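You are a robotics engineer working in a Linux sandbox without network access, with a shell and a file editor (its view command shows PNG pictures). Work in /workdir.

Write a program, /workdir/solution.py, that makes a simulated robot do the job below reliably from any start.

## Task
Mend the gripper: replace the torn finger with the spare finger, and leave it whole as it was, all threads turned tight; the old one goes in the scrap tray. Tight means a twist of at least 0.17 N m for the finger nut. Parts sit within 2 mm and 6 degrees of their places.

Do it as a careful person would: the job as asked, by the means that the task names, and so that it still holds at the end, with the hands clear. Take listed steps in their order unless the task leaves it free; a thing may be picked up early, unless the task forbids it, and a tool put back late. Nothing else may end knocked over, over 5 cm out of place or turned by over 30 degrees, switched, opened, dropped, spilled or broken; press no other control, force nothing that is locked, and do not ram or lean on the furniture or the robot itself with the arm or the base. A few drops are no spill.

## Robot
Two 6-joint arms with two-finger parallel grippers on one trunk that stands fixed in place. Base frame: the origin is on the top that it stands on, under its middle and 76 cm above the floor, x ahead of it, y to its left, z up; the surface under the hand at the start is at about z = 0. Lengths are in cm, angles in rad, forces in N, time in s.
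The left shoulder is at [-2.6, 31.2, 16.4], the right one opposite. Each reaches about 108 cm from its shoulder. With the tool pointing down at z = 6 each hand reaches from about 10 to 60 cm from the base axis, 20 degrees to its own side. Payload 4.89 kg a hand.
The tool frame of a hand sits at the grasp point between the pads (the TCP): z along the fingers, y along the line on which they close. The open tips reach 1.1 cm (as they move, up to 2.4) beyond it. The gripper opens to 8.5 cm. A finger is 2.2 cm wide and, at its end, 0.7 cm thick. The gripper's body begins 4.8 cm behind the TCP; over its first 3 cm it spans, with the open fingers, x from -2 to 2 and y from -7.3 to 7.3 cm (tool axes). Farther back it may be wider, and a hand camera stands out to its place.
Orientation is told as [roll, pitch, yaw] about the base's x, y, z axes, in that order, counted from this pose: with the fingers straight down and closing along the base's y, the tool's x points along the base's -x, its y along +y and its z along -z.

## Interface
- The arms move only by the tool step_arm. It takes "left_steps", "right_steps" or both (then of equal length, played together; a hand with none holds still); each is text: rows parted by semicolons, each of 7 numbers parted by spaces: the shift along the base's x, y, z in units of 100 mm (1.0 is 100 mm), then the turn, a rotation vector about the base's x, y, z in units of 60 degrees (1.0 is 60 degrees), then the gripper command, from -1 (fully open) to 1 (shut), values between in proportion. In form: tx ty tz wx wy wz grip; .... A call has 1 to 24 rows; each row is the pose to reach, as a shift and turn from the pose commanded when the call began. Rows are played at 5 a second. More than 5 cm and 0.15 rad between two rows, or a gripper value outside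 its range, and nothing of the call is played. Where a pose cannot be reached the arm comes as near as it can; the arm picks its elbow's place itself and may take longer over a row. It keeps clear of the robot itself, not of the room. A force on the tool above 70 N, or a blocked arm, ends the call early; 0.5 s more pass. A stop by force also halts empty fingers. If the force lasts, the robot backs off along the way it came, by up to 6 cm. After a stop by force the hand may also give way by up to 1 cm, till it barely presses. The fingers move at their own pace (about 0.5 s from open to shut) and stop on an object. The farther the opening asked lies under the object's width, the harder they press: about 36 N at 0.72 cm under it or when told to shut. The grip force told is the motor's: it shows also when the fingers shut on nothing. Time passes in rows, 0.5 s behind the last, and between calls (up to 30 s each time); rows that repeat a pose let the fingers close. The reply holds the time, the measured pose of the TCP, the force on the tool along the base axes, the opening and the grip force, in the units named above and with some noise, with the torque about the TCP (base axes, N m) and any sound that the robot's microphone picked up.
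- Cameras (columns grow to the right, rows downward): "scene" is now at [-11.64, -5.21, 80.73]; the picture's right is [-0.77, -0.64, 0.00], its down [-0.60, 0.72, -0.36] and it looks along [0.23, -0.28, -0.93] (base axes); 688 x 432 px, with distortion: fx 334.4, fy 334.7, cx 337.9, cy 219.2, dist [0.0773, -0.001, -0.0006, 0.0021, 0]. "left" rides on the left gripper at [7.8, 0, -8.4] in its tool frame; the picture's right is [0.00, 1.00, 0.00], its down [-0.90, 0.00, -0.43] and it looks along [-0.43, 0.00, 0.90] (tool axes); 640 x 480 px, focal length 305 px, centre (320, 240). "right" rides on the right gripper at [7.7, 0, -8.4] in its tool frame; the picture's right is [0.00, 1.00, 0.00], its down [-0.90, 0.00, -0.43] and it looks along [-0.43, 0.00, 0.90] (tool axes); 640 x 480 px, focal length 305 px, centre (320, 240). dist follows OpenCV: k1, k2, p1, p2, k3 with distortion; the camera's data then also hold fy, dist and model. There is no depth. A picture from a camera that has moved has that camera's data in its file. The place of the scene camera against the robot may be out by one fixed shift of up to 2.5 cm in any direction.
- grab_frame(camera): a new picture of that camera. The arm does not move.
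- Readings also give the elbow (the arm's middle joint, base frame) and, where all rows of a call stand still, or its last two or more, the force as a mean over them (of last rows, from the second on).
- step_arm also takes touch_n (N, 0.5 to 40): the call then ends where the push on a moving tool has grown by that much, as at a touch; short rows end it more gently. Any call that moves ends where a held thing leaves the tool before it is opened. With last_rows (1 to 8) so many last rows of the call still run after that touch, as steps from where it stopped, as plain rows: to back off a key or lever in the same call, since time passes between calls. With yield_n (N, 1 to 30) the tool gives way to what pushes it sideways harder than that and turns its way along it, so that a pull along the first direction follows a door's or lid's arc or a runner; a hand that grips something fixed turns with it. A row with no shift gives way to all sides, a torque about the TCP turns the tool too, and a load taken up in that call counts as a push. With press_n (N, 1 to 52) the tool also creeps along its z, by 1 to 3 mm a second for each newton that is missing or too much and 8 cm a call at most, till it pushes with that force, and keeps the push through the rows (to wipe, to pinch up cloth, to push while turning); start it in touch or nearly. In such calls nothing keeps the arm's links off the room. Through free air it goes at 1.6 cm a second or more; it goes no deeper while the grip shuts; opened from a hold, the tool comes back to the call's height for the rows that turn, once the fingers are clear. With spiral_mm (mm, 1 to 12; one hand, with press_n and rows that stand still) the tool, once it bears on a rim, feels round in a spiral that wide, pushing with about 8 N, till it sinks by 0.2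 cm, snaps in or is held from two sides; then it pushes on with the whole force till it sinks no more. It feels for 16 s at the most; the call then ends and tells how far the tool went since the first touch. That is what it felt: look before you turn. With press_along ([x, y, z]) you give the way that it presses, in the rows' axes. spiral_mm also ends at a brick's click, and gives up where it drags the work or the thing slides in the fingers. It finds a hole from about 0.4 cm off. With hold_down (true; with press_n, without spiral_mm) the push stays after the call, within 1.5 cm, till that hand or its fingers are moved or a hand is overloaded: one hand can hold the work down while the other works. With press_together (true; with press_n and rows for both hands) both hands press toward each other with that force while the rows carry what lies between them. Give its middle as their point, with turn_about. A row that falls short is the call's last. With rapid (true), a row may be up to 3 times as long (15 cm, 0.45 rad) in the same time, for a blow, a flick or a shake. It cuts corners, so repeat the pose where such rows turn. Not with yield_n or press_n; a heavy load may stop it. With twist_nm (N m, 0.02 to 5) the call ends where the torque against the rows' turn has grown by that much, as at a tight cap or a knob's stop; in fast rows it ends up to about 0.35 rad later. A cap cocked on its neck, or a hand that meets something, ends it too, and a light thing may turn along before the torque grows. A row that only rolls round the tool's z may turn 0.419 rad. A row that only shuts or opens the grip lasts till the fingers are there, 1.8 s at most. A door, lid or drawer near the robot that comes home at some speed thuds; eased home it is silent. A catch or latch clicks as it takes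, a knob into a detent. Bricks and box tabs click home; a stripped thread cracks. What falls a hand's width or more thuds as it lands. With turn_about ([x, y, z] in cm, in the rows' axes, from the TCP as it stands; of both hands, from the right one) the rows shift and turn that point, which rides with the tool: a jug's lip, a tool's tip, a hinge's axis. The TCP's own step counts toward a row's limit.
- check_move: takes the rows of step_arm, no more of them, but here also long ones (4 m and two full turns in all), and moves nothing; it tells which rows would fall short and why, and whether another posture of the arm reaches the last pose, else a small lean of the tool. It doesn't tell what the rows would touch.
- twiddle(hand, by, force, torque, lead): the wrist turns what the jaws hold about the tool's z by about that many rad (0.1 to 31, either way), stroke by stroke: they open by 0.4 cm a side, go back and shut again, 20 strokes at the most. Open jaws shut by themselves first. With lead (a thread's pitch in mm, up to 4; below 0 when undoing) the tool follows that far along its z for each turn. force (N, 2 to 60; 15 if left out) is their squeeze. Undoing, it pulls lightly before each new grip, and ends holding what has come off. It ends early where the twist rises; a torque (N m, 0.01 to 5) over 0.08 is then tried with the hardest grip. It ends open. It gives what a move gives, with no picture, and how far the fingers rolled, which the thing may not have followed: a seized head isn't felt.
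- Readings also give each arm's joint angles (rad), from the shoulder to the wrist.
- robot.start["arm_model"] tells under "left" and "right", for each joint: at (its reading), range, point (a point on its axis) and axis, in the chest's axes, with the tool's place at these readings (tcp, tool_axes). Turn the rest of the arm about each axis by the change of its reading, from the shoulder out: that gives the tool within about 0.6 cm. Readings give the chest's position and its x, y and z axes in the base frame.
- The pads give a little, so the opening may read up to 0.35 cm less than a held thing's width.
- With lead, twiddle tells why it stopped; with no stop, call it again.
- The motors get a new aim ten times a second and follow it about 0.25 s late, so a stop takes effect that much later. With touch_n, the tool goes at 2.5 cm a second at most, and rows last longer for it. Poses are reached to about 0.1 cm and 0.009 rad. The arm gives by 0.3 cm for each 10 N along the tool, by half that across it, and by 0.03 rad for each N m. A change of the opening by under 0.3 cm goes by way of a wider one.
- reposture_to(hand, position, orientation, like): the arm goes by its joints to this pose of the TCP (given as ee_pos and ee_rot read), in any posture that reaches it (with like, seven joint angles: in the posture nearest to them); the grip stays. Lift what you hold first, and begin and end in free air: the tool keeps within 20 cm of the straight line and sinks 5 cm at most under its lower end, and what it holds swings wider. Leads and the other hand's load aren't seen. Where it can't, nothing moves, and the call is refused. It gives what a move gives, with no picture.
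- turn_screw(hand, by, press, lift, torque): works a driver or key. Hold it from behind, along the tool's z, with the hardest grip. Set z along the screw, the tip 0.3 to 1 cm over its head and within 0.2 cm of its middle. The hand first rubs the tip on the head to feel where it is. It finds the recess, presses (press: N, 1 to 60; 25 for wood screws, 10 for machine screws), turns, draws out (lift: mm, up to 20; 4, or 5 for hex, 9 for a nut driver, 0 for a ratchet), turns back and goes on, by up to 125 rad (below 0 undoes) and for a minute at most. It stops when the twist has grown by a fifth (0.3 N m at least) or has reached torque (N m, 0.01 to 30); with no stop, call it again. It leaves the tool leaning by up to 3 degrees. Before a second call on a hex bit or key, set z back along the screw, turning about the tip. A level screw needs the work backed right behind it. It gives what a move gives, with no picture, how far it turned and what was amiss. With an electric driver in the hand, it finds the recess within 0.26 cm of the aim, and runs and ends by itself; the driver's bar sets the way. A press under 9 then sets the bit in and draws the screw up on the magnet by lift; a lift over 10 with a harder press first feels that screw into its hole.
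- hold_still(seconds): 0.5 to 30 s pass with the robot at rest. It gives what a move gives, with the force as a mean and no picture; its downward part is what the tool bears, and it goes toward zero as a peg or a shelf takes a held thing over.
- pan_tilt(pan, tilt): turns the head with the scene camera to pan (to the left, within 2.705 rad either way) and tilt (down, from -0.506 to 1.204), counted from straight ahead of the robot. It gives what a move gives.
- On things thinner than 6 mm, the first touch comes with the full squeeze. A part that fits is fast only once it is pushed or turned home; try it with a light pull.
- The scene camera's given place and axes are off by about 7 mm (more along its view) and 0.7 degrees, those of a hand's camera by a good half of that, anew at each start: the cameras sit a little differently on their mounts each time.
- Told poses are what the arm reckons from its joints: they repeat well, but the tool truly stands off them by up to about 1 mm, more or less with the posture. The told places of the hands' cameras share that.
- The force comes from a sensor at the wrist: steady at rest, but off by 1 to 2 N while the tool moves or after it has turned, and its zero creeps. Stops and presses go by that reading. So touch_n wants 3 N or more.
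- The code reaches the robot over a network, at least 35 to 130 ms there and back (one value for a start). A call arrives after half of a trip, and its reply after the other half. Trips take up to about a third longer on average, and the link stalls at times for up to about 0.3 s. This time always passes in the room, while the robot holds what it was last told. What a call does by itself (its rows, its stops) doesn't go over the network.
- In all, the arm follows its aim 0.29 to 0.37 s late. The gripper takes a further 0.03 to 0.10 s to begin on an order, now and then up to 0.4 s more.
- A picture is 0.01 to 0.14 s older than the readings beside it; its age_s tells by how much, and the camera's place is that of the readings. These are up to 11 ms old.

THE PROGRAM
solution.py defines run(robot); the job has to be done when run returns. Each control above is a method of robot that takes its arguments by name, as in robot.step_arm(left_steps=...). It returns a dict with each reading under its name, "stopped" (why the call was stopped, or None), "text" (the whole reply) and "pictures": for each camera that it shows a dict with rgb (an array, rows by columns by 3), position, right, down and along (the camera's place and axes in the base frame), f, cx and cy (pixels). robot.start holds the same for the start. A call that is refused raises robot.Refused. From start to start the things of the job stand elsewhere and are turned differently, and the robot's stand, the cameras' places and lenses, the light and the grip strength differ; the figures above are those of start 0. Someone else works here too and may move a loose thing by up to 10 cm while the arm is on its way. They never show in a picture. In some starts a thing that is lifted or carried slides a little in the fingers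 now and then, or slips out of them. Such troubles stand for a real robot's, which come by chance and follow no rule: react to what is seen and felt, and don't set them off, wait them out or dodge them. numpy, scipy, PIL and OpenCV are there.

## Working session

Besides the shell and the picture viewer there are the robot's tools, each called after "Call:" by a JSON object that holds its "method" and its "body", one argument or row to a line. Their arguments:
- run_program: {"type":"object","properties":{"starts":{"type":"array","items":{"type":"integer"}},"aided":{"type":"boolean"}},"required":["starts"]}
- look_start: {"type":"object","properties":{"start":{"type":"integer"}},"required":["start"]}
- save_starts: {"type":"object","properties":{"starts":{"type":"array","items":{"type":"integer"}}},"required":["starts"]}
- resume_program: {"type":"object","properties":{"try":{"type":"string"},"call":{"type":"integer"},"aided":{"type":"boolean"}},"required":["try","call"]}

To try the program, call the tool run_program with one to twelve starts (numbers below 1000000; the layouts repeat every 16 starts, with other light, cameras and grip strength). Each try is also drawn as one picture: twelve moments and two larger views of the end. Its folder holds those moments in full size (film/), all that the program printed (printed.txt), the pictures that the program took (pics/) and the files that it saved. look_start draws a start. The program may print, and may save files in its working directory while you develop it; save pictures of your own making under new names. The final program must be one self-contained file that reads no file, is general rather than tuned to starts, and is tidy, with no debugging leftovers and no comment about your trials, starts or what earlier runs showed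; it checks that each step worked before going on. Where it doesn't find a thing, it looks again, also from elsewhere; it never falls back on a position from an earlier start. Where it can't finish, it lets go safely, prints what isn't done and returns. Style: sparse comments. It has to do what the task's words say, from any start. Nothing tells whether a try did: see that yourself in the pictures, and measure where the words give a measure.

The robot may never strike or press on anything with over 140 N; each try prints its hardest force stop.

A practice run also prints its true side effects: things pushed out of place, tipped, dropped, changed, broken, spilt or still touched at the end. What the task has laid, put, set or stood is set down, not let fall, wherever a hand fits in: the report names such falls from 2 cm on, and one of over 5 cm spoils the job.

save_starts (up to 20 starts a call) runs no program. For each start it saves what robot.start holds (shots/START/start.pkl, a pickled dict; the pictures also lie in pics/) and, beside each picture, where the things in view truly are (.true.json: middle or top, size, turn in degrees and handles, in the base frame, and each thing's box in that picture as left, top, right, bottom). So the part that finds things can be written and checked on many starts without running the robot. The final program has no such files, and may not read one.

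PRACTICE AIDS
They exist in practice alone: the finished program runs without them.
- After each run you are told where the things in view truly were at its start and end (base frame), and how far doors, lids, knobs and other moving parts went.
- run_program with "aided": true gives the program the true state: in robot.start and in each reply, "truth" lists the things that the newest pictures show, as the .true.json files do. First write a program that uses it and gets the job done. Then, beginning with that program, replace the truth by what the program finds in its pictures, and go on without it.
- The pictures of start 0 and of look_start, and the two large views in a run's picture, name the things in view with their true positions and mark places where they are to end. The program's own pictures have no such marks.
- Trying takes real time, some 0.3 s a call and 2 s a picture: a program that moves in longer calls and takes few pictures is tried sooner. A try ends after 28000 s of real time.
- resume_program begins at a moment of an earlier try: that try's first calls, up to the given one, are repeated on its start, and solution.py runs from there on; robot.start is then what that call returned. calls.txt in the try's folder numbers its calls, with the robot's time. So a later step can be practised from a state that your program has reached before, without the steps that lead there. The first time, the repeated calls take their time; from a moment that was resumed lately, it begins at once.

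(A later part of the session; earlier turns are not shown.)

```bash
cd /workdir && cat dev/p3_job.py
```

```text
# ---------------------------------------------------------------- job

GRIP_DEPTH = 0.7    # how far beyond the TCP a part is best held
PLAY = 0.8          # room left on each side of a part when the jaws open
TIGHT = 0.17        # N m that a nut has to bear
HEAD_WIDTH, FINGER_WIDTH = 2 * Nut.HEAD, 2 * Finger.HALF


def square_grip(shape, T):
    """Tool pose for the grip in which an upright part is fitted: from above, the camera over the part's +x."""
    return T @ pose(np.array(shape.grips[0][0]) + GRIP_DEPTH * EZ, np.diag([1.0, -1.0, -1.0]))


@lru_cache(None)
def regrasps(shape, way, next_way):
    """Grips, best first, in which a part lying one way up can be taken and left another way up.

    Each is the tool's pose in the part's frame, with the width held.
    """
    T, goal = (shape.resting(k, 0, np.zeros(2)) for k in (way, next_way))
    options = []
    for (point, axis, width), side in product(shape.grips, (1, -1)):
        y = side * T[:3, :3] @ axis
        if max(abs(y[2]), abs(goal[2, :3] @ axis)) > 0.25:
            continue
        shut = jaws(round(width, 1))
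        for tilt, depth, aside in product(np.arange(-6, 7) * 0.16, (GRIP_DEPTH, 1.4, 2.0), (0, 0.6)):
            z = turn(tilt * y) @ unit(y * y[2] - EZ)
            x = np.cross(y, z)
            grip = inv(T) @ pose(apply(T, point) - depth * z + aside * np.sign(x[2]) * x, np.c_[x, y, z])
            next_tilt = np.pi - lean(goal @ grip)
            if (next_tilt < 1.0 and shut.distance(apply(inv(grip), shape.solid.skin)).min() > -0.1
                    and min(apply(P @ grip, solid.skin)[:, 2].min() for P in (T, goal) for solid in (shut, WRIST)) > 0.2):
                cost = tilt ** 2 + next_tilt ** 2 + 0.2 * (depth + aside) + 0.3 * (point != shape.grips[0][0])
                options.append((cost, grip, width))
    return [option[1:] for option in sorted(options, key=first_item)]


def better_way(shape, way):
    """The way up in which to leave a part next in order to get it upright."""
    return UPRIGHT if regrasps(shape, way, UPRIGHT) else BRINK


def way_up(shape, T):
    return int(np.argmax(np.array(shape.up_ways) @ T[2, :3]))


def viewpoint(point, yaw, height):
    """Tool pose at a height above a point from which the camera sees it in front of the jaws."""
    R = downward(yaw)
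    return pose(point + height * EZ - (5.0 - 0.3 * max(height - 10, 0)) * R[:, 0], R)


def search_offset(misses):
    """Where to aim after some misses of the stud: at its middle, then on two rings round it."""
    radius = (0, 0.06, 0.06, 0.06, 0.06, 0.06, 0, 0.1, 0.1, 0.1, 0.1, 0.1)[misses % 12]
    return radius * turn(2.4 * misses * EZ) @ EX


def gap_between(a, A, b, B):
    if np.linalg.norm((A - B)[:2, 3]) > 35:
        return np.inf
    return min(b.distance(apply(inv(B) @ A, a.skin)).min(), a.distance(apply(inv(A) @ B, b.skin)).min())


class Job:
    def __init__(self, robot):
        self.hand, self.other = Hand(robot, "left"), Hand(robot, "right")
        self.mounts, self.offset = [], np.eye(4)
        self.bench, self.body, self.centre, self.seat, self.sound = None, [], None, None, None
        self.places = {}
        self.load, self.in_hand, self.bias, self.merit, self.slid = None, None, None, 0.0, False
        self.failed_grips, self.misses, self.todo = [], 0, []

    # ------------------------------------------------------------ seeing

    def things(self, but=None):
        return self.body + [(shape.solid, T) for shape, T in self.places.items() if shape is not but]

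    def look(self, at=None):
        """A picture, with the jaws, the load and all that is on the gripper except `at` known to stand in the way."""
        view = View(self.hand.picture())
        if self.bench is None:
            self.mounts.append(inv(self.hand.tool) @ view.told)
        mounts = np.array(self.mounts)
        mount = pose(mounts[:, :3, 3].mean(0), Rotation.from_matrix(mounts[:, :3, :3]).mean().as_matrix())
        view.tool, view.offset = view.told @ inv(mount), self.offset
        screens = [(jaws(round(self.hand.gap, 1)), view.tool)] + self.body
        in_way = [(shape, T) for shape, T in self.places.items() if T[2, 3] > SEAT - 1]
        in_way += [(self.load, view.tool @ self.in_hand)] if self.load else []
        if self.bench:
            view.screens = screens + [(shape.solid, T) for shape, T in in_way]
            self.bench.note(view)
        view.screens = screens + [(shape.solid, T) for shape, T in in_way if shape is not at]
        return view

    def views_from(self, poses, at=None):
        for T in poses:
            try:
                self.travel(T)
            except Blocked:
                continue
            yield self.look(at)

    def views_of(self, point, height, at=None, count=4):
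        now = self.hand.angles(self.hand.aim)[2]
        yaws = sorted(self.hand.easy_yaw(point) + np.array([-2.3, -0.8, 0.8, 2.3]), key=lambda yaw: abs(yaw - now))
        return islice(self.views_from([viewpoint(point, yaw, height) for yaw in yaws], at), count)

    def spot(self, view, shape):
        """The best likeness of a loose thing in a view, and its pose."""
        for score, T in spot_tray(view) if shape is TRAY else spot_part(view, shape):
            rubber = rubber_left(view, T) if shape in (SPARE, TORN) else None
            if rubber is None or (rubber < 0.8) == shape.worn:
                return score, T
        return 0.0, None

    def spot_on_stud(self, shape):
        """Pose of a part that sits on the stud or is caught on it; else None."""
        self.places.pop(shape, None)
        view = self.look_at_stud(shape)
        if shape is NUT:
            score, T = refit(view, NUT, shifted(self.seat, (Finger.FOOT + ENGAGE / 2) * EZ), (0.05, 0.05, 0.5, *LEVEL))
            T = shifted(self.seat, np.clip(T[2, 3] - SEAT, Finger.FOOT, Finger.FOOT + 2 * ENGAGE) * EZ)
        else:
            score, T = refit(view, shape, self.seat, FREE)
            distance, angle = apart(T, self.seat)
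            if score > SURE and distance < 0.45 and angle < 0.07:
                T = self.seat
            else:
                caught = [self.seat @ turned(pose(z * EZ, turn(yaw * EZ)), turn(-pitch * EY), Finger.HEEL * EX)
                          for z, yaw, pitch in product((0, 0.4, 0.8), np.arange(-3, 4) * 0.15, (0, 0.11, 0.22, 0.33))]
                score, T = max((refit(view, shape, T, FREE) for T in caught), key=first_item)
        if score < SURE:
            return None
        self.places[shape] = T
        return T

    def on_stud(self, T):
        return T[2, 3] > SEAT - 1 and np.linalg.norm((T - self.seat)[:2, 3]) < 4

    def find(self, shape):
        """Look for a loose thing where it last was, then all round, and confirm it from near."""
        last = self.places.pop(shape, None)
        if last is not None and self.on_stud(last) and (T := self.spot_on_stud(shape)) is not None:
            return T
        spots = [(self.centre, 27, 4)] + [(self.centre + d, 22, 2) for d in (-13 * EY, 10 * EX, -8 * EX, 18 * EY)]
        if last is not None:
            point = apply(last, shape.middle) * (1, 1, 0)
            spots = [(point, 15, 1), (point, 24, 3)] + spots
        tried = []
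        for view in chain.from_iterable(self.views_of(point, height, shape, count) for point, height, count in spots):
            score, T = self.spot(view, shape)
            if score < HINT:
                continue
            point = apply(T, shape.middle) * (1, 1, 0)
            if score < SURE or np.linalg.norm(point - view.camera[:3, 3]) > 28:
                if any(np.linalg.norm(point - p) < 3 for p in tried):
                    continue
                tried.append(point)
                closer = (self.spot(v, shape) for v in self.views_of(point, 15, shape, 3 if score > SURE else 2))
                T = next((T for score, T in closer if score >= SURE), None)
            if T is not None:
                self.places[shape] = T
                return T
        raise Failure(f"the {shape.name} was not found")

    # ------------------------------------------------------------ moving

    def clearance(self, tool, gap, but=None):
        """Least distance from the hand to the known things, with a little credit at the bench."""
        parts = (jaws(round(gap, 1)), WRIST)
        least = min(apply(tool, solid.skin)[:, 2].min() for solid in parts) + 0.3
        return min([least] + [gap_between(a, tool, b, B) for a in parts for b, B in self.things(but)])

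    def clear(self, tool, margin):
        if self.load:
            T = tool @ self.in_hand
            if any(gap_between(self.load.solid, T, b, B) < 1.8 * margin for b, B in self.things() + [MAST]):
                return False
        return all(self.clearance(tool, gap) > margin for gap in {round(self.hand.gap), round(max(self.hand.opening, self.hand.gap))})

    def route(self, target):
        """Waypoints to a pose: up, across at the lowest height that is clear, and down."""
        hand = self.hand
        hang = 2.5
        if self.load:
            hang = max(hang, *(-(apply(self.in_hand, self.load.solid.skin) @ T[2, :3]).min() for T in (hand.aim, target)))
        low = [0.5] if apart(target, hand.aim)[0] < 3 else []
        heights = sorted({max(hang + h, min(hand.aim[2, 3], target[2, 3])) for h in low + [4.5, 8.5, 14, 20]})
        for detour, height in product((0, 14), heights):
            a, b = raised(hand.aim, height), raised(target, height)
            poses = hand.path([b], start=a)
            middle = poses[len(poses) // 2]
            across = [shifted(middle, detour * unit(middle[:3, 3] * (1, 1, 0) + 8 * EX)), b] if detour else [b]
            down = [target] if b[2, 3] > target[2, 3] else []
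            if all(self.clear(T, 1.0) for T in hand.path(across, 2.0, a)[::-2]):
                if not all(self.clear(T, 0.25) for T in hand.path(down, 2.0, b)):
                    break
                waypoints = ([a] if a[2, 3] > hand.aim[2, 3] else []) + across + down
                if hand.can_follow(waypoints):
                    return waypoints
                if not hand.can_be_at(target):
                    break
        raise Blocked("there is no clear way for the arm")

    def travel(self, target):
        self.hand.go(*self.route(target))

    # ------------------------------------------------------------ survey

    def survey(self):
        """Find the gripper, calibrate the hand's camera on its two nuts, and find the tray and the spare."""
        hand = self.hand
        self.bench, self.body, self.places, self.offset = None, [], {}, np.eye(4)
        stands = [pose((x, y, 30), downward(0)) for x, y in ((22, -12), (22, 10), (34, -12), (34, 10), (16, -22))]
        first, nuts = next(((v, nuts) for v in self.views_from(stands) if (nuts := spot_nut_pair(v))), (None, None))
        if not nuts:
            raise Failure("the gripper to be mended was not found")
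        top = SEAT + Finger.FOOT + NUT.TOP
        nuts = [pose(first.on_plane(first.project(apply(T, NUT.TOP * EZ)), top) - NUT.TOP * EZ) for T in nuts]
        middle = (nuts[0][:3, 3] + nuts[1][:3, 3]) / 2 + NUT.TOP * EZ
        easy, views, share = hand.easy_yaw(middle), [first], 0.0
        for view in self.views_from([viewpoint(middle, easy + yaw, height)
                                     for yaw, height in ((-0.6, 8), (-2.2, 14), (-1.0, 18), (1.4, 8))]):
            view.offset = first.offset
            views.append(view)
            nuts, share = fit(views, [(NUT, T, (1, 1, 0.01, *LEVEL)) for T in nuts], (14, 8, 4, 2, 1.5), True)
        if len(views) < 3 or share < 0.6:
            raise Failure("the gripper could not be measured")
        self.offset = first.offset
        a, b = (T[:3, 3] - Finger.FOOT * EZ for T in nuts)
        seats = [pose(p, turn(heading(p - q) * EZ)) for p, q in ((a, b), (b, a))]
        rubber = [np.median([r for v in views if (r := rubber_left(v, T)) is not None] or [1]) for T in seats]
        if abs(rubber[0] - rubber[1]) < 0.15:
            raise Failure("neither finger looks torn")
        self.seat, self.sound = seats if rubber[0] < rubber[1] else seats[::-1]
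        self.centre = (a + b) / 2 * (1, 1, 0)
        self.body = [(gripper_body(np.linalg.norm(a - b) / 2), pose(self.centre, self.sound[:3, :3])),
                     (SPARE.solid, self.sound), (NUT.solid, shifted(self.sound, Finger.FOOT * EZ))]
        self.places = {TORN: self.seat, NUT: shifted(self.seat, Finger.FOOT * EZ)}
        self.bench = Bench(self.centre)
        for view in views:
            view.screens += self.things()
            self.bench.note(view)
        for shape in (TRAY, SPARE):
            T = next((T for score, T in (self.spot(v, shape) for v in views) if score > SURE), None)
            self.places[shape] = self.find(shape) if T is None else T
        # The stud is measured by its nut from the very posture in which parts will be set on it.
        score, T = refit(self.look_at_stud(NUT), NUT, self.places[NUT], (0.3, 0.3, 0.001, *LEVEL))
        if score < SURE:
            raise Failure("the nut could not be measured")
        self.seat = shifted(self.seat, (T - self.places[NUT])[:3, 3])
        self.places.update({TORN: self.seat, NUT: shifted(self.seat, Finger.FOOT * EZ)})

    def look_at_stud(self, at):
        self.travel(shifted(square_grip(SPARE, self.seat), 4.2 * EZ))
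        return self.look(at)

    # ------------------------------------------------------------ picking

    def grip(self, shape, tool, width):
        """Lower the open jaws round a part and shut them; the part is then the load."""
        hand, on_bench = self.hand, not self.on_stud(self.places[shape])
        hand.opening = width + 2 * PLAY
        self.failed_grips += [tool] * on_bench
        self.travel(shifted(tool, 4.2 * EZ))
        if on_bench:
            score, T = refit(self.look(shape), shape, self.places[shape])
            if score < HINT:
                raise Blocked(f"the {shape.name} is no longer in its place")
            tool, self.places[shape] = T @ inv(self.places[shape]) @ tool, T
        if hand.go(shifted(tool, 3.5 * EZ), tool, step=0.5, touch_n=5):
            raise Blocked(f"the jaws met something at the {shape.name}")
        hand.set_opening(0)
        if abs(hand.gap - width) > 0.25:
            hand.set_opening(max(hand.gap, width) + 2 * PLAY)
            raise Missed(f"the jaws missed the {shape.name}")
        view = self.look(shape)
        self.load, self.in_hand, hand.holding = shape, inv(view.tool) @ self.places.pop(shape), True
        self.failed_grips, self.slid = [], False
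        if shape is not NUT:
            R = self.in_hand[:3, :3]
            axis = R[:, np.abs(R[1]).argmax()]
            self.in_hand = turned(self.in_hand, swing(axis, np.sign(axis[1]) * EY), np.zeros(3))
        point = min((apply(self.in_hand, p) for p, _, w in shape.grips if w == width), key=np.linalg.norm)
        self.in_hand = shifted(self.in_hand, -point[1] * EY)
        # The part has not left its known place yet, which tells how far this kind of fit is off.
< truncated lines 291-345 >
...room = min(gap_between(shape.solid, shifted(T, 2.5 * d), b, B) for b, B in self.things(shape) + [MAST])
            room *= 0.2 + self.bench.bare_under(middle + np.outer((3, 4, 5, 6), d)).mean()
            back = ((middle - skin) @ d).max() + 2.0
            options += [(room, pose(middle - back * d + (tool_tip(0) + 0.4) * EZ, downward(yaw)), d)
                        for yaw in np.arange(12) * np.pi / 6]
        hand.opening = 0
        for room, start, d in sorted(options, key=first_item, reverse=True):
            way = [shifted(start, s) for s in (4.2 * EZ, 0 * d, 2 * d, 4 * d, 4 * d + 4.2 * EZ)]
            if (room > 0.3 and self.clearance(start, 0) > 0.2 and all(self.clearance(tool, 0, shape) > 0.4 for tool in way)
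                    and hand.can_be_at(start) and hand.can_be_at(way[3])):
                self.travel(way[0])
                hand.go(*way[1:4], step=0.5, touch_n=5)
                return
        raise Failure(f"the {shape.name} lies out of reach")

    def fetch(self, shape, T):
        """Take a part found at T in the square grip, first moving it clear or standing it up where that is needed."""
        for _ in range(5):
            way = way_up(shape, T)
            if way == UPRIGHT and (T := self.square_way(shape, T)) is not None:
                self.places[shape] = T
                return self.grip(shape, square_grip(shape, T), shape.grips[0][2])
            way = self.pick_up(shape, dict.fromkeys([better_way(shape, way), way]))
            self.leave_at(self.free_spots(shape), way)
            T = self.find(shape)
        raise Blocked(f"the {shape.name} does not stay upright")

    # ------------------------------------------------------------ placing

    def let_go(self):
        hand = self.hand
        self.places[self.load], self.load = hand.tool @ self.in_hand, None
        hand.set_opening(hand.gap + 2 * PLAY)

    def set_down(self, T):
        """Lower the load to the pose T until it touches, and leave it there."""
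        hand = self.hand
        self.travel(shifted(T, 3.5 * EZ) @ inv(self.in_hand))
        if self.load is TORN:
            if refit(self.look(), TRAY, self.places[TRAY], (0.3, 0.3, 0.1, 0.005, 0.005, 0.05))[0] < HINT:
                raise Blocked("the scrap tray is no longer in its place")
        elif self.check_load():
            self.travel(shifted(T, 2.5 * EZ) @ inv(self.in_hand))
        tool = T @ inv(self.in_hand)
        if not (hand.go(shifted(tool, 1.2 * EZ), step=0.4, touch_n=3)
                or hand.go(shifted(tool, -0.9 * EZ), step=0.14, touch_n=3)):
            raise Blocked(f"the {self.load.name} found no footing")
        self.let_go()
        hand.lift(4)

    def free_spots(self, shape, count=6):
        """Roomy spots on the bench, best first."""
        room, cells = self.bench.room(), self.bench.cells
        for solid, T in self.things() + [MAST]:
            room = np.minimum(room, solid.distance(apply(inv(T), cells + 0.3 * EZ)))
        worth = np.minimum(room, 5.5) - 0.05 * np.linalg.norm(cells - self.seat[:3, 3] * (1, 1, 0), axis=1)
        worth[room < (2.5 if shape is NUT else 3.5)] = -np.inf
        for _ in range(count):
            if worth.max() == -np.inf:
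                return
            best = cells[worth.argmax()]
            worth[np.linalg.norm(cells - best, axis=1) < 4] = -np.inf
            yield best[:2]

    def can_take_again(self, shape, T, way):
        if way == UPRIGHT:
            return self.square_way(shape, T) is not None
        return way == BRINK or self.some_grip(shape, T, better_way(shape, way)) is not None

    def leave_at(self, spots, way=UPRIGHT, floor=0.0):
        """Set the load down at the first of some spots that works, turned so that it can be taken again."""
        hand, shape = self.hand, self.load
        for xy in spots:
            options = []
            for yaw in np.arange(16) * np.pi / 8:
                T = shifted(shape.resting(way, yaw, xy), floor * EZ)
                tool = T @ inv(self.in_hand)
                under_arm = self.bench.bare_under(apply(tool, np.outer(np.arange(6, 36, 2), -EZ)))
                options.append((0.3 * abs(hand.angles(tool) - hand.angles(hand.aim))[2] - 2 * under_arm.mean(), T, tool))
            for _, T, tool in sorted(options, key=first_item):
                if (hand.winding(tool) < 2.85 and self.has_room(shape, shifted(tool, 0.6 * EZ), hand.gap)
                        and (shape is TORN or self.can_take_again(shape, T, way))):
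                    try:
                        return self.set_down(T)
                    except Blocked:
                        self.failed_grips.append(tool)
                        hand.lift(3)
                        break
        raise Blocked(f"there is no place to leave the {shape.name}")

    def line_up(self, T):
        """Hold the load at T. The joints move in small steps, so try slight leans until one lands it well."""
        hand = self.hand
        across = np.cross(unit((T[:3, 3] - hand.base) * (1, 1, 0)), EZ)
        for tilt in (0, 0.002, -0.002, 0.001, -0.001, 0.003, -0.003, 0):
            tool = turned(T, turn(tilt * np.cross(across, EZ)), T[:3, 3]) @ inv(self.in_hand)
            hand.go(shifted(tool, 0.6 * EZ), tool)
            if abs((hand.tool @ self.in_hand - T)[:3, 3] @ across) < 0.025:
                break

    def hover(self, T):
        """Bring the load in the square grip over T and see that it still sits well in the jaws."""
        shape = self.load
        self.travel(shifted(T, 1.2 * EZ) @ inv(self.in_hand))
        self.check_load()
        distance, angle = apart(inv(self.in_hand), square_grip(shape, np.eye(4)))
        # A nut has to be on the axis of the wrist to be turned.
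        if distance > 1.2 or angle > 0.2 or (self.slid and shape is NUT):
            self.leave_at(self.free_spots(shape))
            raise Blocked(f"the {shape.name} keeps sliding in the jaws")
        self.line_up(T)

    # ------------------------------------------------------------ steps

    def unscrew(self):
        """Undo the nut on the stud and lift it off."""
        hand = self.hand
        self.grip(NUT, square_grip(NUT, self.places[NUT]), HEAD_WIDTH)
        self.places[NUT], self.load = hand.tool @ self.in_hand, None
        if not any("come off" in hand.twiddle(by=-31, force=20, torque=0.5, lead=-1.0) for _ in range(5)):
            raise Blocked("the nut does not come off")
        del self.places[NUT]
        self.load, hand.opening, hand.holding = NUT, 0, True
        hand.lift(3, step=0.7)
        self.check_load()

    def remove_nut(self):
        if not self.load:
            if not self.on_stud(self.find(NUT)):
                return
            self.unscrew()
        self.leave_at(self.free_spots(NUT))

    def scrapped(self):
        """Whether the torn finger is seen to lie in the tray."""
        tray = self.find(TRAY)
        for view in self.views_of(tray[:3, 3], 15, count=3):
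            for score, T in spot_part(view, TORN, TRAY.FLOOR):
                if score > HINT and (np.abs(apply(inv(tray) @ T, TORN.middle)[:2]) < (5, 4)).all():
                    self.places[TORN] = T
                    return True
        return False

    def scrap_torn_finger(self):
        hand, way = self.hand, UPRIGHT
        if self.load:
            self.find(TRAY)
            way = way_up(TORN, hand.tool @ self.in_hand)
        elif TORN in self.places and self.on_stud(self.places[TORN]):
            self.places[TORN] = self.seat
            try:
                self.grip(TORN, square_grip(TORN, self.seat), FINGER_WIDTH)
            except Missed:
                del self.places[TORN]
                raise
            hand.lift(3, step=0.5)
        elif self.scrapped():
            return
        else:
            way = self.pick_up(TORN, [way_up(TORN, self.find(TORN))])
        self.leave_at([self.places[TRAY][:2, 3]], way, TRAY.FLOOR)
        if not self.scrapped():
            raise Blocked("the torn finger is not in the scrap tray")

    def push_onto_stud(self):
        """Lower the held spare over stud and pin. Returns whether it went down to the seat."""
        hand = self.hand

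        def height():
            return (hand.tool @ self.in_hand - self.seat)[2, 3]

        self.hover(self.seat @ pose(search_offset(self.misses) + (-0.02, 0, Finger.FOOT + STUD + 0.4)))
        touched = hand.go(shifted(hand.aim, -0.9 * EZ), step=0.11, touch_n=3)
        if self.check_load() or touched:
            return False
        for _ in range(4):
            if not hand.go(shifted(hand.aim, -(height() + 0.15) * EZ), step=0.11, touch_n=3) or height() < 0.1:
                break
            hand.rest()
            hand.go(shifted(hand.aim, np.clip(0.02 * hand.force * (1, 1, 0), -0.08, 0.08) + 0.15 * EZ))
        self.check_load()
        return height() < 0.4

    def fit_spare(self):
        if not self.load:
            T = self.find(SPARE)
            if T is self.seat:
                return
            self.fetch(SPARE, T)
        if not self.push_onto_stud():
            self.misses += 1
            if self.misses % (2 if self.slid else 6) == 0:
                self.hand.lift(2.5)
                self.leave_at(self.free_spots(SPARE))
            raise Blocked("the spare finger does not go onto the stud")
        self.let_go()
        T = self.spot_on_stud(SPARE)
        if T is not self.seat:
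            self.places.setdefault(SPARE, shifted(self.seat, STUD * EZ))
            raise Blocked("the spare finger is not on its seat")

    def thread_holds(self):
        return self.hand.go(shifted(self.hand.aim, 0.6 * EZ), step=0.11, touch_n=5)

    def start_thread(self):
        """Get the nut a turn onto the stud, with the jaws shut on it."""
        hand = self.hand
        if not self.load:
            T = self.find(NUT)
            self.fetch(NUT, T)
            if self.on_stud(T) and self.thread_holds():
                return
        self.hover(shifted(self.seat, search_offset(self.misses) + (Finger.FOOT + ENGAGE + 0.6) * EZ))
        hand.go(shifted(hand.aim, -1.1 * EZ), step=0.11, touch_n=3)
        hand.roll(5.0, 0.28, press_n=3)
        if not self.thread_holds():
            self.misses += 1
            raise Blocked("the nut does not take the thread")

    def tighten(self):
        """Turn the nut between the open jaws on in small steps. Returns whether it comes to bear a steady twist."""
        hand, twists, steady = self.hand, [0, 0], 0
        zero = np.mean([hand.twist_against(0) for _ in range(4)])
        hand.set_opening(0)
        while abs(hand.gap - HEAD_WIDTH) < 0.25 and steady < 1.2 * TIGHT and len(twists) < 30:
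            twists.append(hand.twist_against(0.03) - zero)
            steady = max(steady, np.median(twists[-3:]))
        hand.set_opening(HEAD_WIDTH + 1.0)
        return steady > TIGHT

    def screw_home(self):
        """Run the nut between the jaws down its thread and tighten it. Returns whether it is tight."""
        hand = self.hand
        for run_down in range(6):
            if hand.twiddle(by=31, force=15, torque=1.5 * TIGHT, lead=1.0) or run_down > 1:
                hand.go(pose(hand.aim[:3, 3], downward(hand.easy_yaw(hand.aim[:3, 3]))))
                if self.tighten():
                    return True
        return False

    def screw_nut_on(self):
        self.start_thread()
        self.places[NUT], self.load = shifted(self.seat, Finger.FOOT * EZ), None
        tight = self.screw_home()
        self.hand.lift(4)
        T = self.find(NUT)
        if not (tight and self.on_stud(T)):
            raise Blocked("the nut does not get tight")
        if T[2, 3] > SEAT + Finger.FOOT + 0.6 * ENGAGE:
            self.unscrew()
            raise Blocked("the nut jams before it is home")

    def tighten_other_nut(self):
        hand, tool = self.hand, square_grip(NUT, shifted(self.sound, Finger.FOOT * EZ))
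        hand.opening = HEAD_WIDTH + 2 * PLAY
        self.travel(shifted(tool, 4.2 * EZ))
        if hand.go(tool, step=0.5, touch_n=5):
            raise Blocked("the jaws met something at the other nut")
        if not (self.tighten() or self.screw_home()):
            raise Blocked("the other nut does not get tight")
        hand.lift(4)

    def recover(self):
        """After a mishap, note what was lost and lift the hand clear."""
        hand = self.hand
        if self.load and not hand.holding:
            T = hand.tool @ self.in_hand
            self.places[self.load] = self.seat if self.on_stud(T) else self.load.resting(UPRIGHT, 0, T[:2, 3])
            hand.opening, self.load = 3.5, None
        if hand.aim[2, 3] > 17:
            return
        if not self.load:
            hand.lift(4.2)
        elif hand.go(shifted(hand.aim, 2.5 * EZ), step=0.5, touch_n=12):
            self.let_go()
            hand.lift(4.2)

    def insist(self, step):
        """Repeat a step until it works: often after small mishaps, twice more when a search has failed."""
        self.misses, patience = 0, 24
        while True:
            try:
                if patience < 24:
                    self.recover()
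                return step()
            except Failure as failure:
                patience -= 1 if isinstance(failure, (Blocked, Slipped)) else 8
                if patience <= 0:
                    raise

    def work(self):
        steps = {"find the parts": self.survey,
                 "take the nut off": self.remove_nut,
                 "put the torn finger in the scrap tray": self.scrap_torn_finger,
                 "fit the spare finger": self.fit_spare,
                 "screw its nut on tight": self.screw_nut_on,
                 "tighten the other finger's nut": self.tighten_other_nut,
                 "see that the torn finger is still in the tray": self.scrap_torn_finger}
        self.todo = list(steps)
        # Every move is checked against the other arm, so parking it only makes more room.
        with suppress(Blocked):
            self.other.park()
        for step in steps.values():
            self.insist(step)
            self.todo.pop(0)
        self.hand.go(raised(self.hand.aim, 23))

    def give_up(self):
        """Set down whatever is held and lift the hand clear."""
        hand = self.hand
        with suppress(Failure):
            self.recover()
            if self.load:
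                self.leave_at(self.free_spots(self.load), way_up(self.load, hand.tool @ self.in_hand))
        with suppress(Failure):
            if self.load and hand.holding:
                hand.go(shifted(hand.aim, -hand.aim[2, 3] * EZ), step=0.4, touch_n=4)
                self.let_go()
        with suppress(Failure):
            hand.go(raised(hand.aim, 20))


def run(robot):
    job = Job(robot)
    try:
        job.work()
    except Failure as failure:
        job.give_up()
        print(f"Stopped: {failure}. Not done: {', '.join(job.todo)}.")
```

```bash
cd /workdir && sed -n 360,390p dev/p1_vision.py; echo ------; sed -n 286,350p dev/p3_job.py
```

```text
        _, _, stats, centres = cv2.connectedComponentsWithStats(mask.astype(np.uint8))
        found = []
        for stat, uv in zip(stats[1:], centres[1:]):
            if stat[4] >= 8:
                depth = apply(inv(self.camera), self.on_plane(uv, z))[2]
                if small < stat[4] * (depth / self.f[0]) ** 2 < large:
                    found.append(uv)
        return found


class Bench:
    """Which cells of the bench round a point were bare when last seen."""
    CELL, COUNT = 0.5, 121

    def __init__(self, centre):
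        axis = (np.arange(self.COUNT) - self.COUNT // 2) * self.CELL
        self.cells = np.array([(centre[0] + x, centre[1] + y, 0) for x, y in product(axis, axis)])
        self.near = np.linalg.norm(self.cells[:, :2] - centre[:2], axis=1) < 10
        self.bare = np.zeros(len(self.cells), bool)

    def note(self, view):
        shade = np.log(cv2.GaussianBlur(view.rgb, (0, 0), 1.5) + 25)
        slope = np.hypot(cv2.Sobel(shade, -1, 1, 0), cv2.Sobel(shade, -1, 0, 1)).max(2) / 8
        seen = view.shows(self.cells, 0.7) & (unit(view.camera[:3, 3] - self.cells)[:, 2] > 0.65)
        if seen.sum() < 200:
            return
        j, i = np.rint(view.project(self.cells[seen])).astype(int).T
        tint = shade - np.median(shade[i, j], 0)
        busy = np.uint8((slope > 0.035) | (np.ptp(tint, axis=2) > 0.35) | (np.abs(tint.mean(2)) > 0.9))
        _, patch, stats, _ = cv2.connectedComponentsWithStats(busy)
        busy = cv2.dilate(busy * (stats[patch, 4] > 80), np.ones((5, 5), np.uint8))
------
            axis = R[:, np.abs(R[1]).argmax()]
            self.in_hand = turned(self.in_hand, swing(axis, np.sign(axis[1]) * EY), np.zeros(3))
        point = min((apply(self.in_hand, p) for p, _, w in shape.grips if w == width), key=np.linalg.norm)
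        self.in_hand = shifted(self.in_hand, -point[1] * EY)
        # The part has not left its known place yet, which tells how far this kind of fit is off.
        self.merit, seen = spot_in_hand(view, shape, self.in_hand, False)
        self.bias = inv(seen) @ self.in_hand

    def check_load(self):
        """See where the load is in the jaws. Returns whether it has moved since it was last seen."""
        expected = self.in_hand @ inv(self.bias)
        merit, seen = spot_in_hand(self.look(self.load), self.load, expected, True)
        if seen is not expected and merit > 0.65 * self.merit:
            self.in_hand = seen @ self.bias
        moved = seen is not expected or merit < 0.45 * self.merit
        self.slid |= moved
        return moved

    def has_room(self, shape, tool, width):
        """Whether the jaws can come down on a part, or leave it, with the tool at a pose."""
        ways = ((0, width), (0, width + 2 * PLAY), (2, width + 2 * PLAY), (5, width + 2 * PLAY))
        return (self.hand.winding(tool) < 3.0
                and all(distance > 1 or angle > 0.3 for distance, angle in (apart(tool, T) for T in self.failed_grips))
                and all(self.clearance(shifted(tool, up * EZ), gap, shape) > 0.45 for up, gap in ways)
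                and self.over_bare_bench(tool) and self.hand.can_be_at(tool))

    def over_bare_bench(self, tool):
        X = apply(tool, WRIST.skin)
        return self.bench.bare_under(X[X[:, 2] < 4]).all()

    def square_way(self, shape, T):
        """The pose of an upright part, a nut's turned as needed, at which the square grip is possible; else None."""
        turns = [pose(T[:3, 3], self.seat[:3, :3] @ turn(-a * EZ)) for a in np.arange(8) * np.pi / 4] if shape is NUT else [T]
        return next((T for T in turns if self.has_room(shape, square_grip(shape, T), shape.grips[0][2])), None)

    def some_grip(self, shape, T, next_way):
        """A possible grip (tool pose, width) on a part at T from which it can be left a given way up; else None."""
        refused = []
        for grip, width in regrasps(shape, way_up(shape, T), next_way):
            if all(apart(grip, other)[1] > 0.1 for other in refused):
                if self.has_room(shape, T @ grip, width):
                    return T @ grip, width
                refused.append(grip)
        return None

    def pick_up(self, shape, next_ways):
        """Grip a part so that it can be left one of some ways up; returns that way."""
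        for way in next_ways:
            if found := self.some_grip(shape, self.places[shape], way):
                self.grip(shape, *found)
                return way
        self.nudge(shape)
        raise Blocked(f"the {shape.name} lies where it cannot be gripped")

    def nudge(self, shape):
        """Push a part a little way along the bench, toward more room, with the shut jaws."""
        hand, T, options = self.hand, self.places[shape], []
        middle, skin = apply(T, shape.middle) * (1, 1, 0), apply(T, shape.solid.skin)
        for d in (turn(a * EZ) @ EX for a in np.arange(16) * np.pi / 8):
            room = min(gap_between(shape.solid, shifted(T, 2.5 * d), b, B) for b, B in self.things(shape) + [MAST])
            room *= 0.2 + self.bench.bare_under(middle + np.outer((3, 4, 5, 6), d)).mean()
            back = ((middle - skin) @ d).max() + 2.0
            options += [(room, pose(middle - back * d + (tool_tip(0) + 0.4) * EZ, downward(yaw)), d)
                        for yaw in np.arange(12) * np.pi / 6]
        hand.opening = 0
```

```bash
cd /workdir && cat dev/tail.py dev/extra_drop.py dev/build.sh dev/off.py dev/logs.py dev/mont.py dev/t_hand.py dev/t_cover.py; ls runs dev
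```

```text
# ================================================================ practice only
import sys, time, pickle, traceback, base64
np.set_printoptions(precision=3, suppress=True, linewidth=200)
_N = [0]; _SEEN = set()
def _d(T): return f"{T[:3,3]} yaw {np.degrees(np.arctan2(T[1,0],T[0,0])):.1f} lean {np.degrees(lean(T)):.1f}"
def _h(H): return f"{H[:3,3]} pitch {np.degrees(np.arctan2(H[0,2],-H[2,2])):.1f}"
class _Robot:
    def __init__(s, r): s.r, s.start, s.Refused = r, r.start, r.Refused
    def __getattr__(s, name):
        def call(**k):
            r = getattr(s.r, name)(**k); _N[0] += 1
            if name == 'grab_frame':
                t = [t for t in r.get('truth', []) if t['name'] in ('finger nut', 'torn finger', 'spare finger', 'scrap tray')]
                t = [f"{x['name'].split()[x['name'][0]=='f']} {x['centre']} {x.get('yaw')} {x.get('tilt')}" for x in t]
                print(f"[{_N[0]}] pic", '; '.join(x for x in t if x not in _SEEN)); _SEEN.update(t)
            elif name == 'check_move':
                if 'every row' not in r['text']: print(f"[{_N[0]}] check:", r['text'][27:170].replace('\n', ' '))
            else:
                side = 'right' if 'right_steps' in k else 'left'
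                extra = {a: b for a, b in k.items() if not a.endswith('steps')}
                print(f"[{_N[0]}] {r['time']} {name[:4]} {side[0]} {r[side+'_ee_pos']} {r[side+'_ee_rot']} gap {r[side+'_finger_gap']} F {r.get(side+'_mean force', r[side+'_wrist_force'])} M {r[side+'_moment']}", *extra.values(), (r['stopped'] or '').replace('the force on the tool changed by as much as was asked', 'TOUCH').split(';')[0], r.get('sound', ''))
            return r
        return call
def _trace(owner, name, show=None):
    f = getattr(owner, name) if owner else globals()[name]
    def g(*a, **k):
        t = time.process_time()
        if show is None: print(f"== {name}", *[x.name for x in a if isinstance(x, Shape)])
        try: r = f(*a, **k)
        except Failure as e:
            print(f"!! {name}: {type(e).__name__} {e}"); raise
        if show: print(f"   {name} ({time.process_time()-t:.1f}s):", show(r, *a))
        return r
    setattr(owner, name, g) if owner else globals().__setitem__(name, g)
_STEPS = ('remove_nut', 'scrap_torn_finger', 'fit_spare', 'screw_nut_on', 'tighten_other_nut')
def _state(job):
    names = {NUT: 'NUT', TRAY: 'TRAY', SPARE: 'SPARE', TORN: 'TORN', None: None}
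    d = {k: v for k, v in vars(job).items() if k not in ('hand', 'other', 'body', 'bench', 'places', 'load')}
    d.update(places={names[s]: T for s, T in job.places.items()}, load=names[job.load], bare=np.packbits(job.bench.bare), hand={k: getattr(job.hand, k) for k in ('opening', 'holding', 'aim', 'samples')}, n=_N[0])
    pickle.dump(d, open(f'state_{_N[0]}.pkl', 'wb')); print('   state', _N[0])
for _n in _STEPS:
    def _w(f):
        def g(job): _state(job); return f(job)
        return g
    setattr(Job, _n, _w(getattr(Job, _n)))
for _n in _STEPS + ('fetch', 'find', 'grip', 'set_down', 'travel', 'pick_up', 'hover', 'recover', 'nudge', 'unscrew', 'start_thread'):
    _trace(Job, _n, False if _n == 'travel' else None)
_trace(Job, 'survey', lambda r, j: f"seat {_d(j.seat)} offset {j.offset[:3,3]} {rotvec(j.offset[:3,:3])}")
_trace(Job, 'check_load', lambda r, j: f"{r} in hand {_h(j.in_hand)} -> {_d(j.hand.tool @ j.in_hand)}")
_trace(Job, 'line_up', lambda r, j, T: f"miss {(j.hand.tool @ j.in_hand - T)[:3,3]} aim {(j.hand.aim @ j.in_hand - T)[:3,3]}")
_trace(None, 'spot_in_hand', lambda r, v, s, g, e: f"{_h(r[1])} merit {r[0]:.2f} guess {_h(g)}")
_trace(Job, 'spot_on_stud', lambda r, j, s: r if r is None else _d(r))
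_trace(Job, 'scrapped', lambda r, j: r)
_list = lambda r, s: f"{s.name} " + ' | '.join(f"{q:.2f} {apply(T, s.middle)} {np.degrees(np.arctan2(T[1,0],T[0,0])):.0f} {np.degrees(lean(T)):.0f}" for q, T in r[:3])
_trace(None, 'spot_part', lambda r, v, s, *a: _list(r, s))
_trace(None, 'spot_tray', lambda r, v: _list(r, TRAY))
_tw = Hand.twist_against; _TW = []
def _twist(h, a): _TW.append(_tw(h, a)); return _TW[-1]
Hand.twist_against = _twist
_ti = Job.tighten
def _tighten(j):
    _TW.clear(); r = _ti(j); print('##', r, len(_TW) - 4, *[f"{100*(x - np.mean(_TW[:4])):.0f}" for x in _TW[4:][-3:]]); return r
Job.tighten = _tighten
_refit = refit
def refit(view, shape, *a):
    r = _refit(view, shape, *a)
    if sys._getframe(1).f_code.co_name != '<genexpr>' and sys._getframe(1).f_locals.get('self').__class__ is Job: print('   refit', _list([r], shape))
    return r
_fit = fit
def fit(views, things, *a, **k):
    r = _fit(views, things, *a, **k)
    if sys._getframe(1).f_locals.get('self').__class__ is Job: print('   fit', things[0][0].name, [_d(T) for T in r[0]], f"{r[1]:.2f}")
    return r
RESUME = None
#RESUME_HERE
if RESUME:
    def _work(job):
        d = pickle.loads(base64.b64decode(RESUME)); G = globals()
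        _N[0] = d.pop('n'); vars(job.hand).update(d.pop('hand')); bare = d.pop('bare')
        d['places'] = {G[k]: T for k, T in d['places'].items()}; d['load'] = G.get(d['load'])
        vars(job).update(d); sound = job.sound
        job.body = [(gripper_body(np.linalg.norm(sound[:2, 3] - job.centre[:2])), pose(job.centre, sound[:3, :3])), (SPARE.solid, sound), (NUT.solid, shifted(sound, Finger.FOOT * EZ))]
        job.bench = Bench(job.centre); job.bench.bare = np.unpackbits(bare)[:len(job.bench.bare)].astype(bool)
        for n in (_STEPS + ('scrap_torn_finger',))[-len(job.todo):]:
            job.insist(getattr(job, n)); job.todo.pop(0)
        job.hand.go(raised(job.hand.aim, 23))
    Job.work = _work
#EXTRA_HERE
_run = run
def run(robot):
    out, sys.stdout = sys.stdout, open('log.txt', 'w', buffering=1)
    try: _run(_Robot(robot))
    except Exception: traceback.print_exc(file=sys.stdout)
    finally: sys.stdout.close(); sys.stdout = out
    lines = open('log.txt').read().splitlines(); last = None
    for l in lines:
        if l.startswith('##'): print(l[:200])
        pass
        if l.startswith('!!') and 'test drop' not in l and not l.startswith('!! travel') and l.split(': ', 1)[1] != last or l.startswith(('Stopped', 'Traceback')):
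            print(l[:120]); last = l.split(': ', 1)[-1]
        elif l.startswith('[') and ' step ' in l: last = None
_RNG = []; _DROPS = {}
_travel0 = Job.travel
def _travel(job, target):
    hand = job.hand
    if not _RNG: _RNG.append(np.random.default_rng(int(np.asarray(hand.robot.start['pictures']['left']['rgb'], float).sum()) % 2 ** 31))
    key = (job.load and job.load.name, len(job.todo))
    if job.load and hand.holding and key not in _DROPS and apart(target, hand.aim)[0] > 5:
        _DROPS[key] = 1
        if _RNG[0].random() < 0.65:
            poses = hand.path(job.route(target)); i = int(len(poses) * _RNG[0].uniform(0.25, 1.0)); poses = poses[:i + 1]
            if len(poses) > 20: hand.play(poses[:-15]); poses = poses[-15:]
            rows = hand.rows(poses + poses[-1:] * 2)['left_steps'].split('; ')
            k = max(len(poses) - 2, 0)
            rows = rows[:k] + [r.rsplit(' ', 1)[0] + ' 0.0' for r in rows[k:]]
            hand.holding = False
            hand.note(hand.robot.step_arm(left_steps='; '.join(rows)), poses[-1]); hand.set_opening(0)
            print('## drop', key[0], (hand.tool @ job.in_hand)[:3, 3].round(1))
            raise Slipped('test drop')
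    return _travel0(job, target)
Job.travel = _travel
_find0 = Job.find
def _find(job, shape):
    T = _find0(job, shape)
    if shape is not TRAY and not job.on_stud(T): print('## found', shape.name, apply(T, shape.middle).round(1), way_up(shape, T))
    return T
Job.find = _find
#!/bin/bash
# [EXTRA=file] build.sh final | debug [state.pkl]
S=$([ -n "$2" ] && realpath "$2"); X=$([ -n "$EXTRA" ] && realpath "$EXTRA"); cd /workdir/dev
cat p1_vision.py p2_arm.py p3_job.py > lib.py
cp lib.py ../solution.py
if [ "$1" != final ]; then
  if [ -n "$2" ]; then sed "s|^#RESUME_HERE|RESUME = '$(base64 -w0 "$S")'|" tail.py; else cat tail.py; fi | sed "/^#EXTRA_HERE/r ${X:-/dev/null}" >> ../solution.py
fi
python3 -c "import ast;ast.parse(open('/workdir/solution.py').read())" && wc -l ../solution.py
import sys,json,time; sys.path.insert(0,'/workdir/dev')
from p1_vision import *
np.set_printoptions(precision=3,suppress=True,linewidth=170)
MOUNT=pose([7.68,0,-8.45],np.array([[0,1,0],[-.9023,0,-.431],[-.431,0,.9023]]).T)
MOUNT[:3,:3]=Rotation.from_matrix(MOUNT[:3,:3]).as_matrix()
def load(f,gap=8.5,off=None):
    j=json.load(open(f[:-4]+'.json')); j['rgb']=cv2.imread(f)[:,:,::-1]
    v=View(j); v.tool=v.told@inv(MOUNT); v.screens=[(jaws(gap),v.tool)]
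    if off is not None: v.offset=off
    return v
def draw(v,things,boxes=(),crop=True,size=400):
    lines=[Outline(v,s,T) for s,T in things]
    if crop:
        uv=np.vstack([v.project(apply(T,s.solid.skin)) for s,T in things]); c=(uv.min(0)+uv.max(0))/2; S=max(np.ptp(uv,axis=0).max()/2+12,30); W=H=size
    else: c=np.array([320,240.]); S=320; W,H=size,size*3//4
    z=W/2/S; o=np.array([W/2,H/2])
    im=cv2.warpAffine(v.rgb[:,:,::-1].astype(np.uint8),np.array([[z,0,o[0]-z*c[0]],[0,z,o[1]-z*c[1]]]),(W,H),flags=cv2.INTER_CUBIC)
    P=lambda p:tuple(np.clip(np.round((p-c)*z+o),-9999,9999).astype(int).tolist())
    for l in lines:
        for p,n,b in zip(l.uv,l.normal,l.bright): cv2.line(im,P(p),P(p+n*3/z),(0,255,255) if b else (0,255,0),1)
    for B,T in boxes:
        for lo,hi in zip(B.lo,B.hi):
            C=np.array(list(product(*zip(lo,hi)))); uv=v.project(apply(T,C))
            for i,k in combinations(range(8),2):
                if bin(i^k).count('1')==1: cv2.line(im,P(uv[i]),P(uv[k]),(255,0,255),1)
    return im
def sheet(tiles,cols,f='/workdir/pics/a.png'):
    tiles=list(tiles)
    while len(tiles)%cols: tiles.append(tiles[0]*0)
    cv2.imwrite(f,np.vstack([np.hstack(tiles[i:i+cols]) for i in range(0,len(tiles),cols)]))
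def desc(s,T): return f"mid {apply(T,s.middle)} yaw {np.degrees(np.arctan2(T[1,0],T[0,0])):.1f} lean {np.degrees(lean(T)):.1f}"
from off import *
import re,glob
def frames(run):
    """(file, truth so far, gap, following lines) per picture"""
    L=open(run+'/log.txt').read().splitlines(); fs=sorted(glob.glob(run+'/pics/*_left.png'))[1:]
    o=re.search(r"offset \[(.*?)\] \[(.*?)\]",'\n'.join(L))
    off=pose(np.array(o[1].split(),float),turn(np.array(o[2].split(),float))) if o else np.eye(4)
    truth={}; gap=8.5; out=[]; k=0
    for i,l in enumerate(L):
        if m:=re.search(r' l \[.*gap ([\d.]+)',l): gap=float(m[1])
        if re.match(r'\[\d+\] pic',l):
            for m in re.finditer(r'(\w+) \[(.*?)\] (\S+) (\d+)',l[6:]): truth[m[1]]=(np.array(m[2].split(','),float),float(m[3]),int(m[4]))
            j=i+1
            while j<len(L) and not L[j].startswith('['): j+=1
            if k<len(fs): out.append(dict(f=fs[k],truth=dict(truth),gap=gap,lines=L[i+1:j],off=off,n=l.split()[0]))
            k+=1
    return out
import sys,cv2,numpy as np
out=sys.argv[1]; cols=int(sys.argv[2]); sc=float(sys.argv[3])
ims=[]
for f in sys.argv[4:]:
    if ':' in f:
        n,b=f.split(':'); x0,y0,x1,y1=map(int,b.split(',')); im=cv2.imread(n)[y0:y1,x0:x1]
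    else: n=f; im=cv2.imread(f)
    im=cv2.resize(im,None,fx=sc,fy=sc,interpolation=cv2.INTER_CUBIC if sc>1 else cv2.INTER_AREA)
    cv2.putText(im,'/'.join(n.split('/')[-3::2])[:-4],(3,14),0,0.45,(0,255,0),1)
    ims.append(im)
H=max(i.shape[0] for i in ims); W=max(i.shape[1] for i in ims)
ims=[cv2.copyMakeBorder(i,0,H-i.shape[0],0,W-i.shape[1],0) for i in ims]
while len(ims)%cols: ims.append(np.zeros_like(ims[0]))
cv2.imwrite(out,np.vstack([np.hstack(ims[i:i+cols]) for i in range(0,len(ims),cols)]))
from logs import *
def hd(H): return f"{H[:3,3].round(2)} p {np.degrees(np.arctan2(H[0,2],-H[2,2])):.1f}"
for run in sys.argv[1:]:
  ref=None
  for fr in frames(run):
    m=[re.search(r'spot_in_hand.*?\[(.*?)\] pitch (\S+) \w+ (\S+) guess \[(.*?)\] pitch (\S+)',l) for l in fr['lines']]
    m=[x for x in m if x]
    if not m: continue
    m=m[0]; p=np.array(m[4].split(),float); a=np.radians(float(m[5])); later=any('check_load' in l for l in fr['lines'])
    if abs(fr['gap']-1.8)<.1 and p[0]>3: shape,name=(SPARE,'spare') if np.linalg.norm(fr['truth']['spare'][0][:2]-load(fr['f']).tool[:2,3])<4 else (TORN,'torn')
    elif abs(fr['gap']-2.27)<.1 and abs(p[0])<.5: shape,name=NUT,'nut'
    else: continue
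    g=ref if later else pose(p,turn(-a*EY)@np.diag([1.,-1,-1]))
    v=load(fr['f'],round(fr['gap'],1),fr['off']); t=time.process_time()
    s,H=spot_in_hand(v,shape,g,later); T=v.tool@H; tr=fr['truth'][name]; ref=H
    print(run[-3:],fr['n'],name,'same' if H is g else hd(H),f'{s:.2f} err',(apply(T,shape.middle)-tr[0]).round(2),f'lean {np.degrees(lean(T)):.0f}/{tr[2]} {time.process_time()-t:.1f}s')
import sys; sys.path.insert(0,'/workdir/dev')
exec(open('p1_vision.py').read()+open('p2_arm.py').read()+open('p3_job.py').read())
import pickle,time,collections
np.set_printoptions(precision=2,suppress=True,linewidth=170)
class R: start=pickle.load(open('/workdir/shots/0/start.pkl','rb'))
job=Job(R); job.hand.can_be_at=lambda T:True
job.centre=np.array([14,-16,0.]); job.seat=pose([14,-22.1,6.6],turn(-np.pi/2*EZ)); snd=pose([14,-9.9,6.6],turn(np.pi/2*EZ))
job.body=[(gripper_body(6.1),pose(job.centre,snd[:3,:3])),(SPARE.solid,snd),(NUT.solid,shifted(snd,.8*EZ))]
job.bench=Bench(job.centre); job.bench.bare[:]=True
for shape in (NUT,SPARE):
    n=len(shape.up_ways)
    print(shape.name,[[len(regrasps(shape,a,b)) for b in list(range(n))+[-1]] for a in range(n)])
rng=np.random.default_rng(0)
for shape,way in ((NUT,0),(NUT,1),(NUT,2),(SPARE,0),(SPARE,1),(SPARE,3),(SPARE,4)):
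    res=collections.defaultdict(list)
    while sum(map(len,res.values()))<int(sys.argv[1]):
        T=shape.resting(way,rng.uniform(0,6.28),np.array([rng.uniform(4,24),rng.uniform(-32,-14)]))
        job.places={SPARE:job.seat} if shape is NUT else {}
        d=min(gap_between(shape.solid,T,b,B) for b,B in job.things())
        if not .3<d<5: continue
        job.places[shape]=T
        ok=(way==0 and job.square_way(shape,T) is not None) or any(job.some_grip(shape,T,k) for k in (better_way(shape,way),way))
        res[int(d)].append(bool(ok))
    print(shape.name,way,{k:f"{sum(v)}/{len(v)}" for k,v in sorted(res.items())},flush=True)
dev:
base.py
build.sh
extra_curve.py
extra_drop.py
extra_other.py
geo0.py
geo1.py
lib.py
logs.py
mont.py
off.py
p1_vision.bak15
p1_vision.py
p2_arm.bak15
p2_arm.bak16
p2_arm.py
p3_job.bak15
p3_job.bak16
p3_job.py
st.pkl
t1.py
t2.py
t3.py
t_cover.py
t_hand.py
t_hand2.py
t_torn.py
t_torn2.py
tail.py
vis.py

runs:
002_start1
003_start1
004_start1
005_start1
006_start1
007_start1
009_start1
010_start1
011_start1
012_start1
013_start1
014_start1
015_start0
015_start12
015_start2
015_start4
015_start5
015_start7
016_start12
016_start3
016_start4
016_start5
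016_start6
016_start7
017_start3
018_start3
019_start3
020_start104
020_start105
020_start106
020_start107
020_start109
020_start110
020_start111
020_start112
020_start113
020_start114
021_start104
021_start105
021_start109
022_start200
022_start201
022_start202
022_start203
022_start204
022_start205
022_start206
022_start207
```

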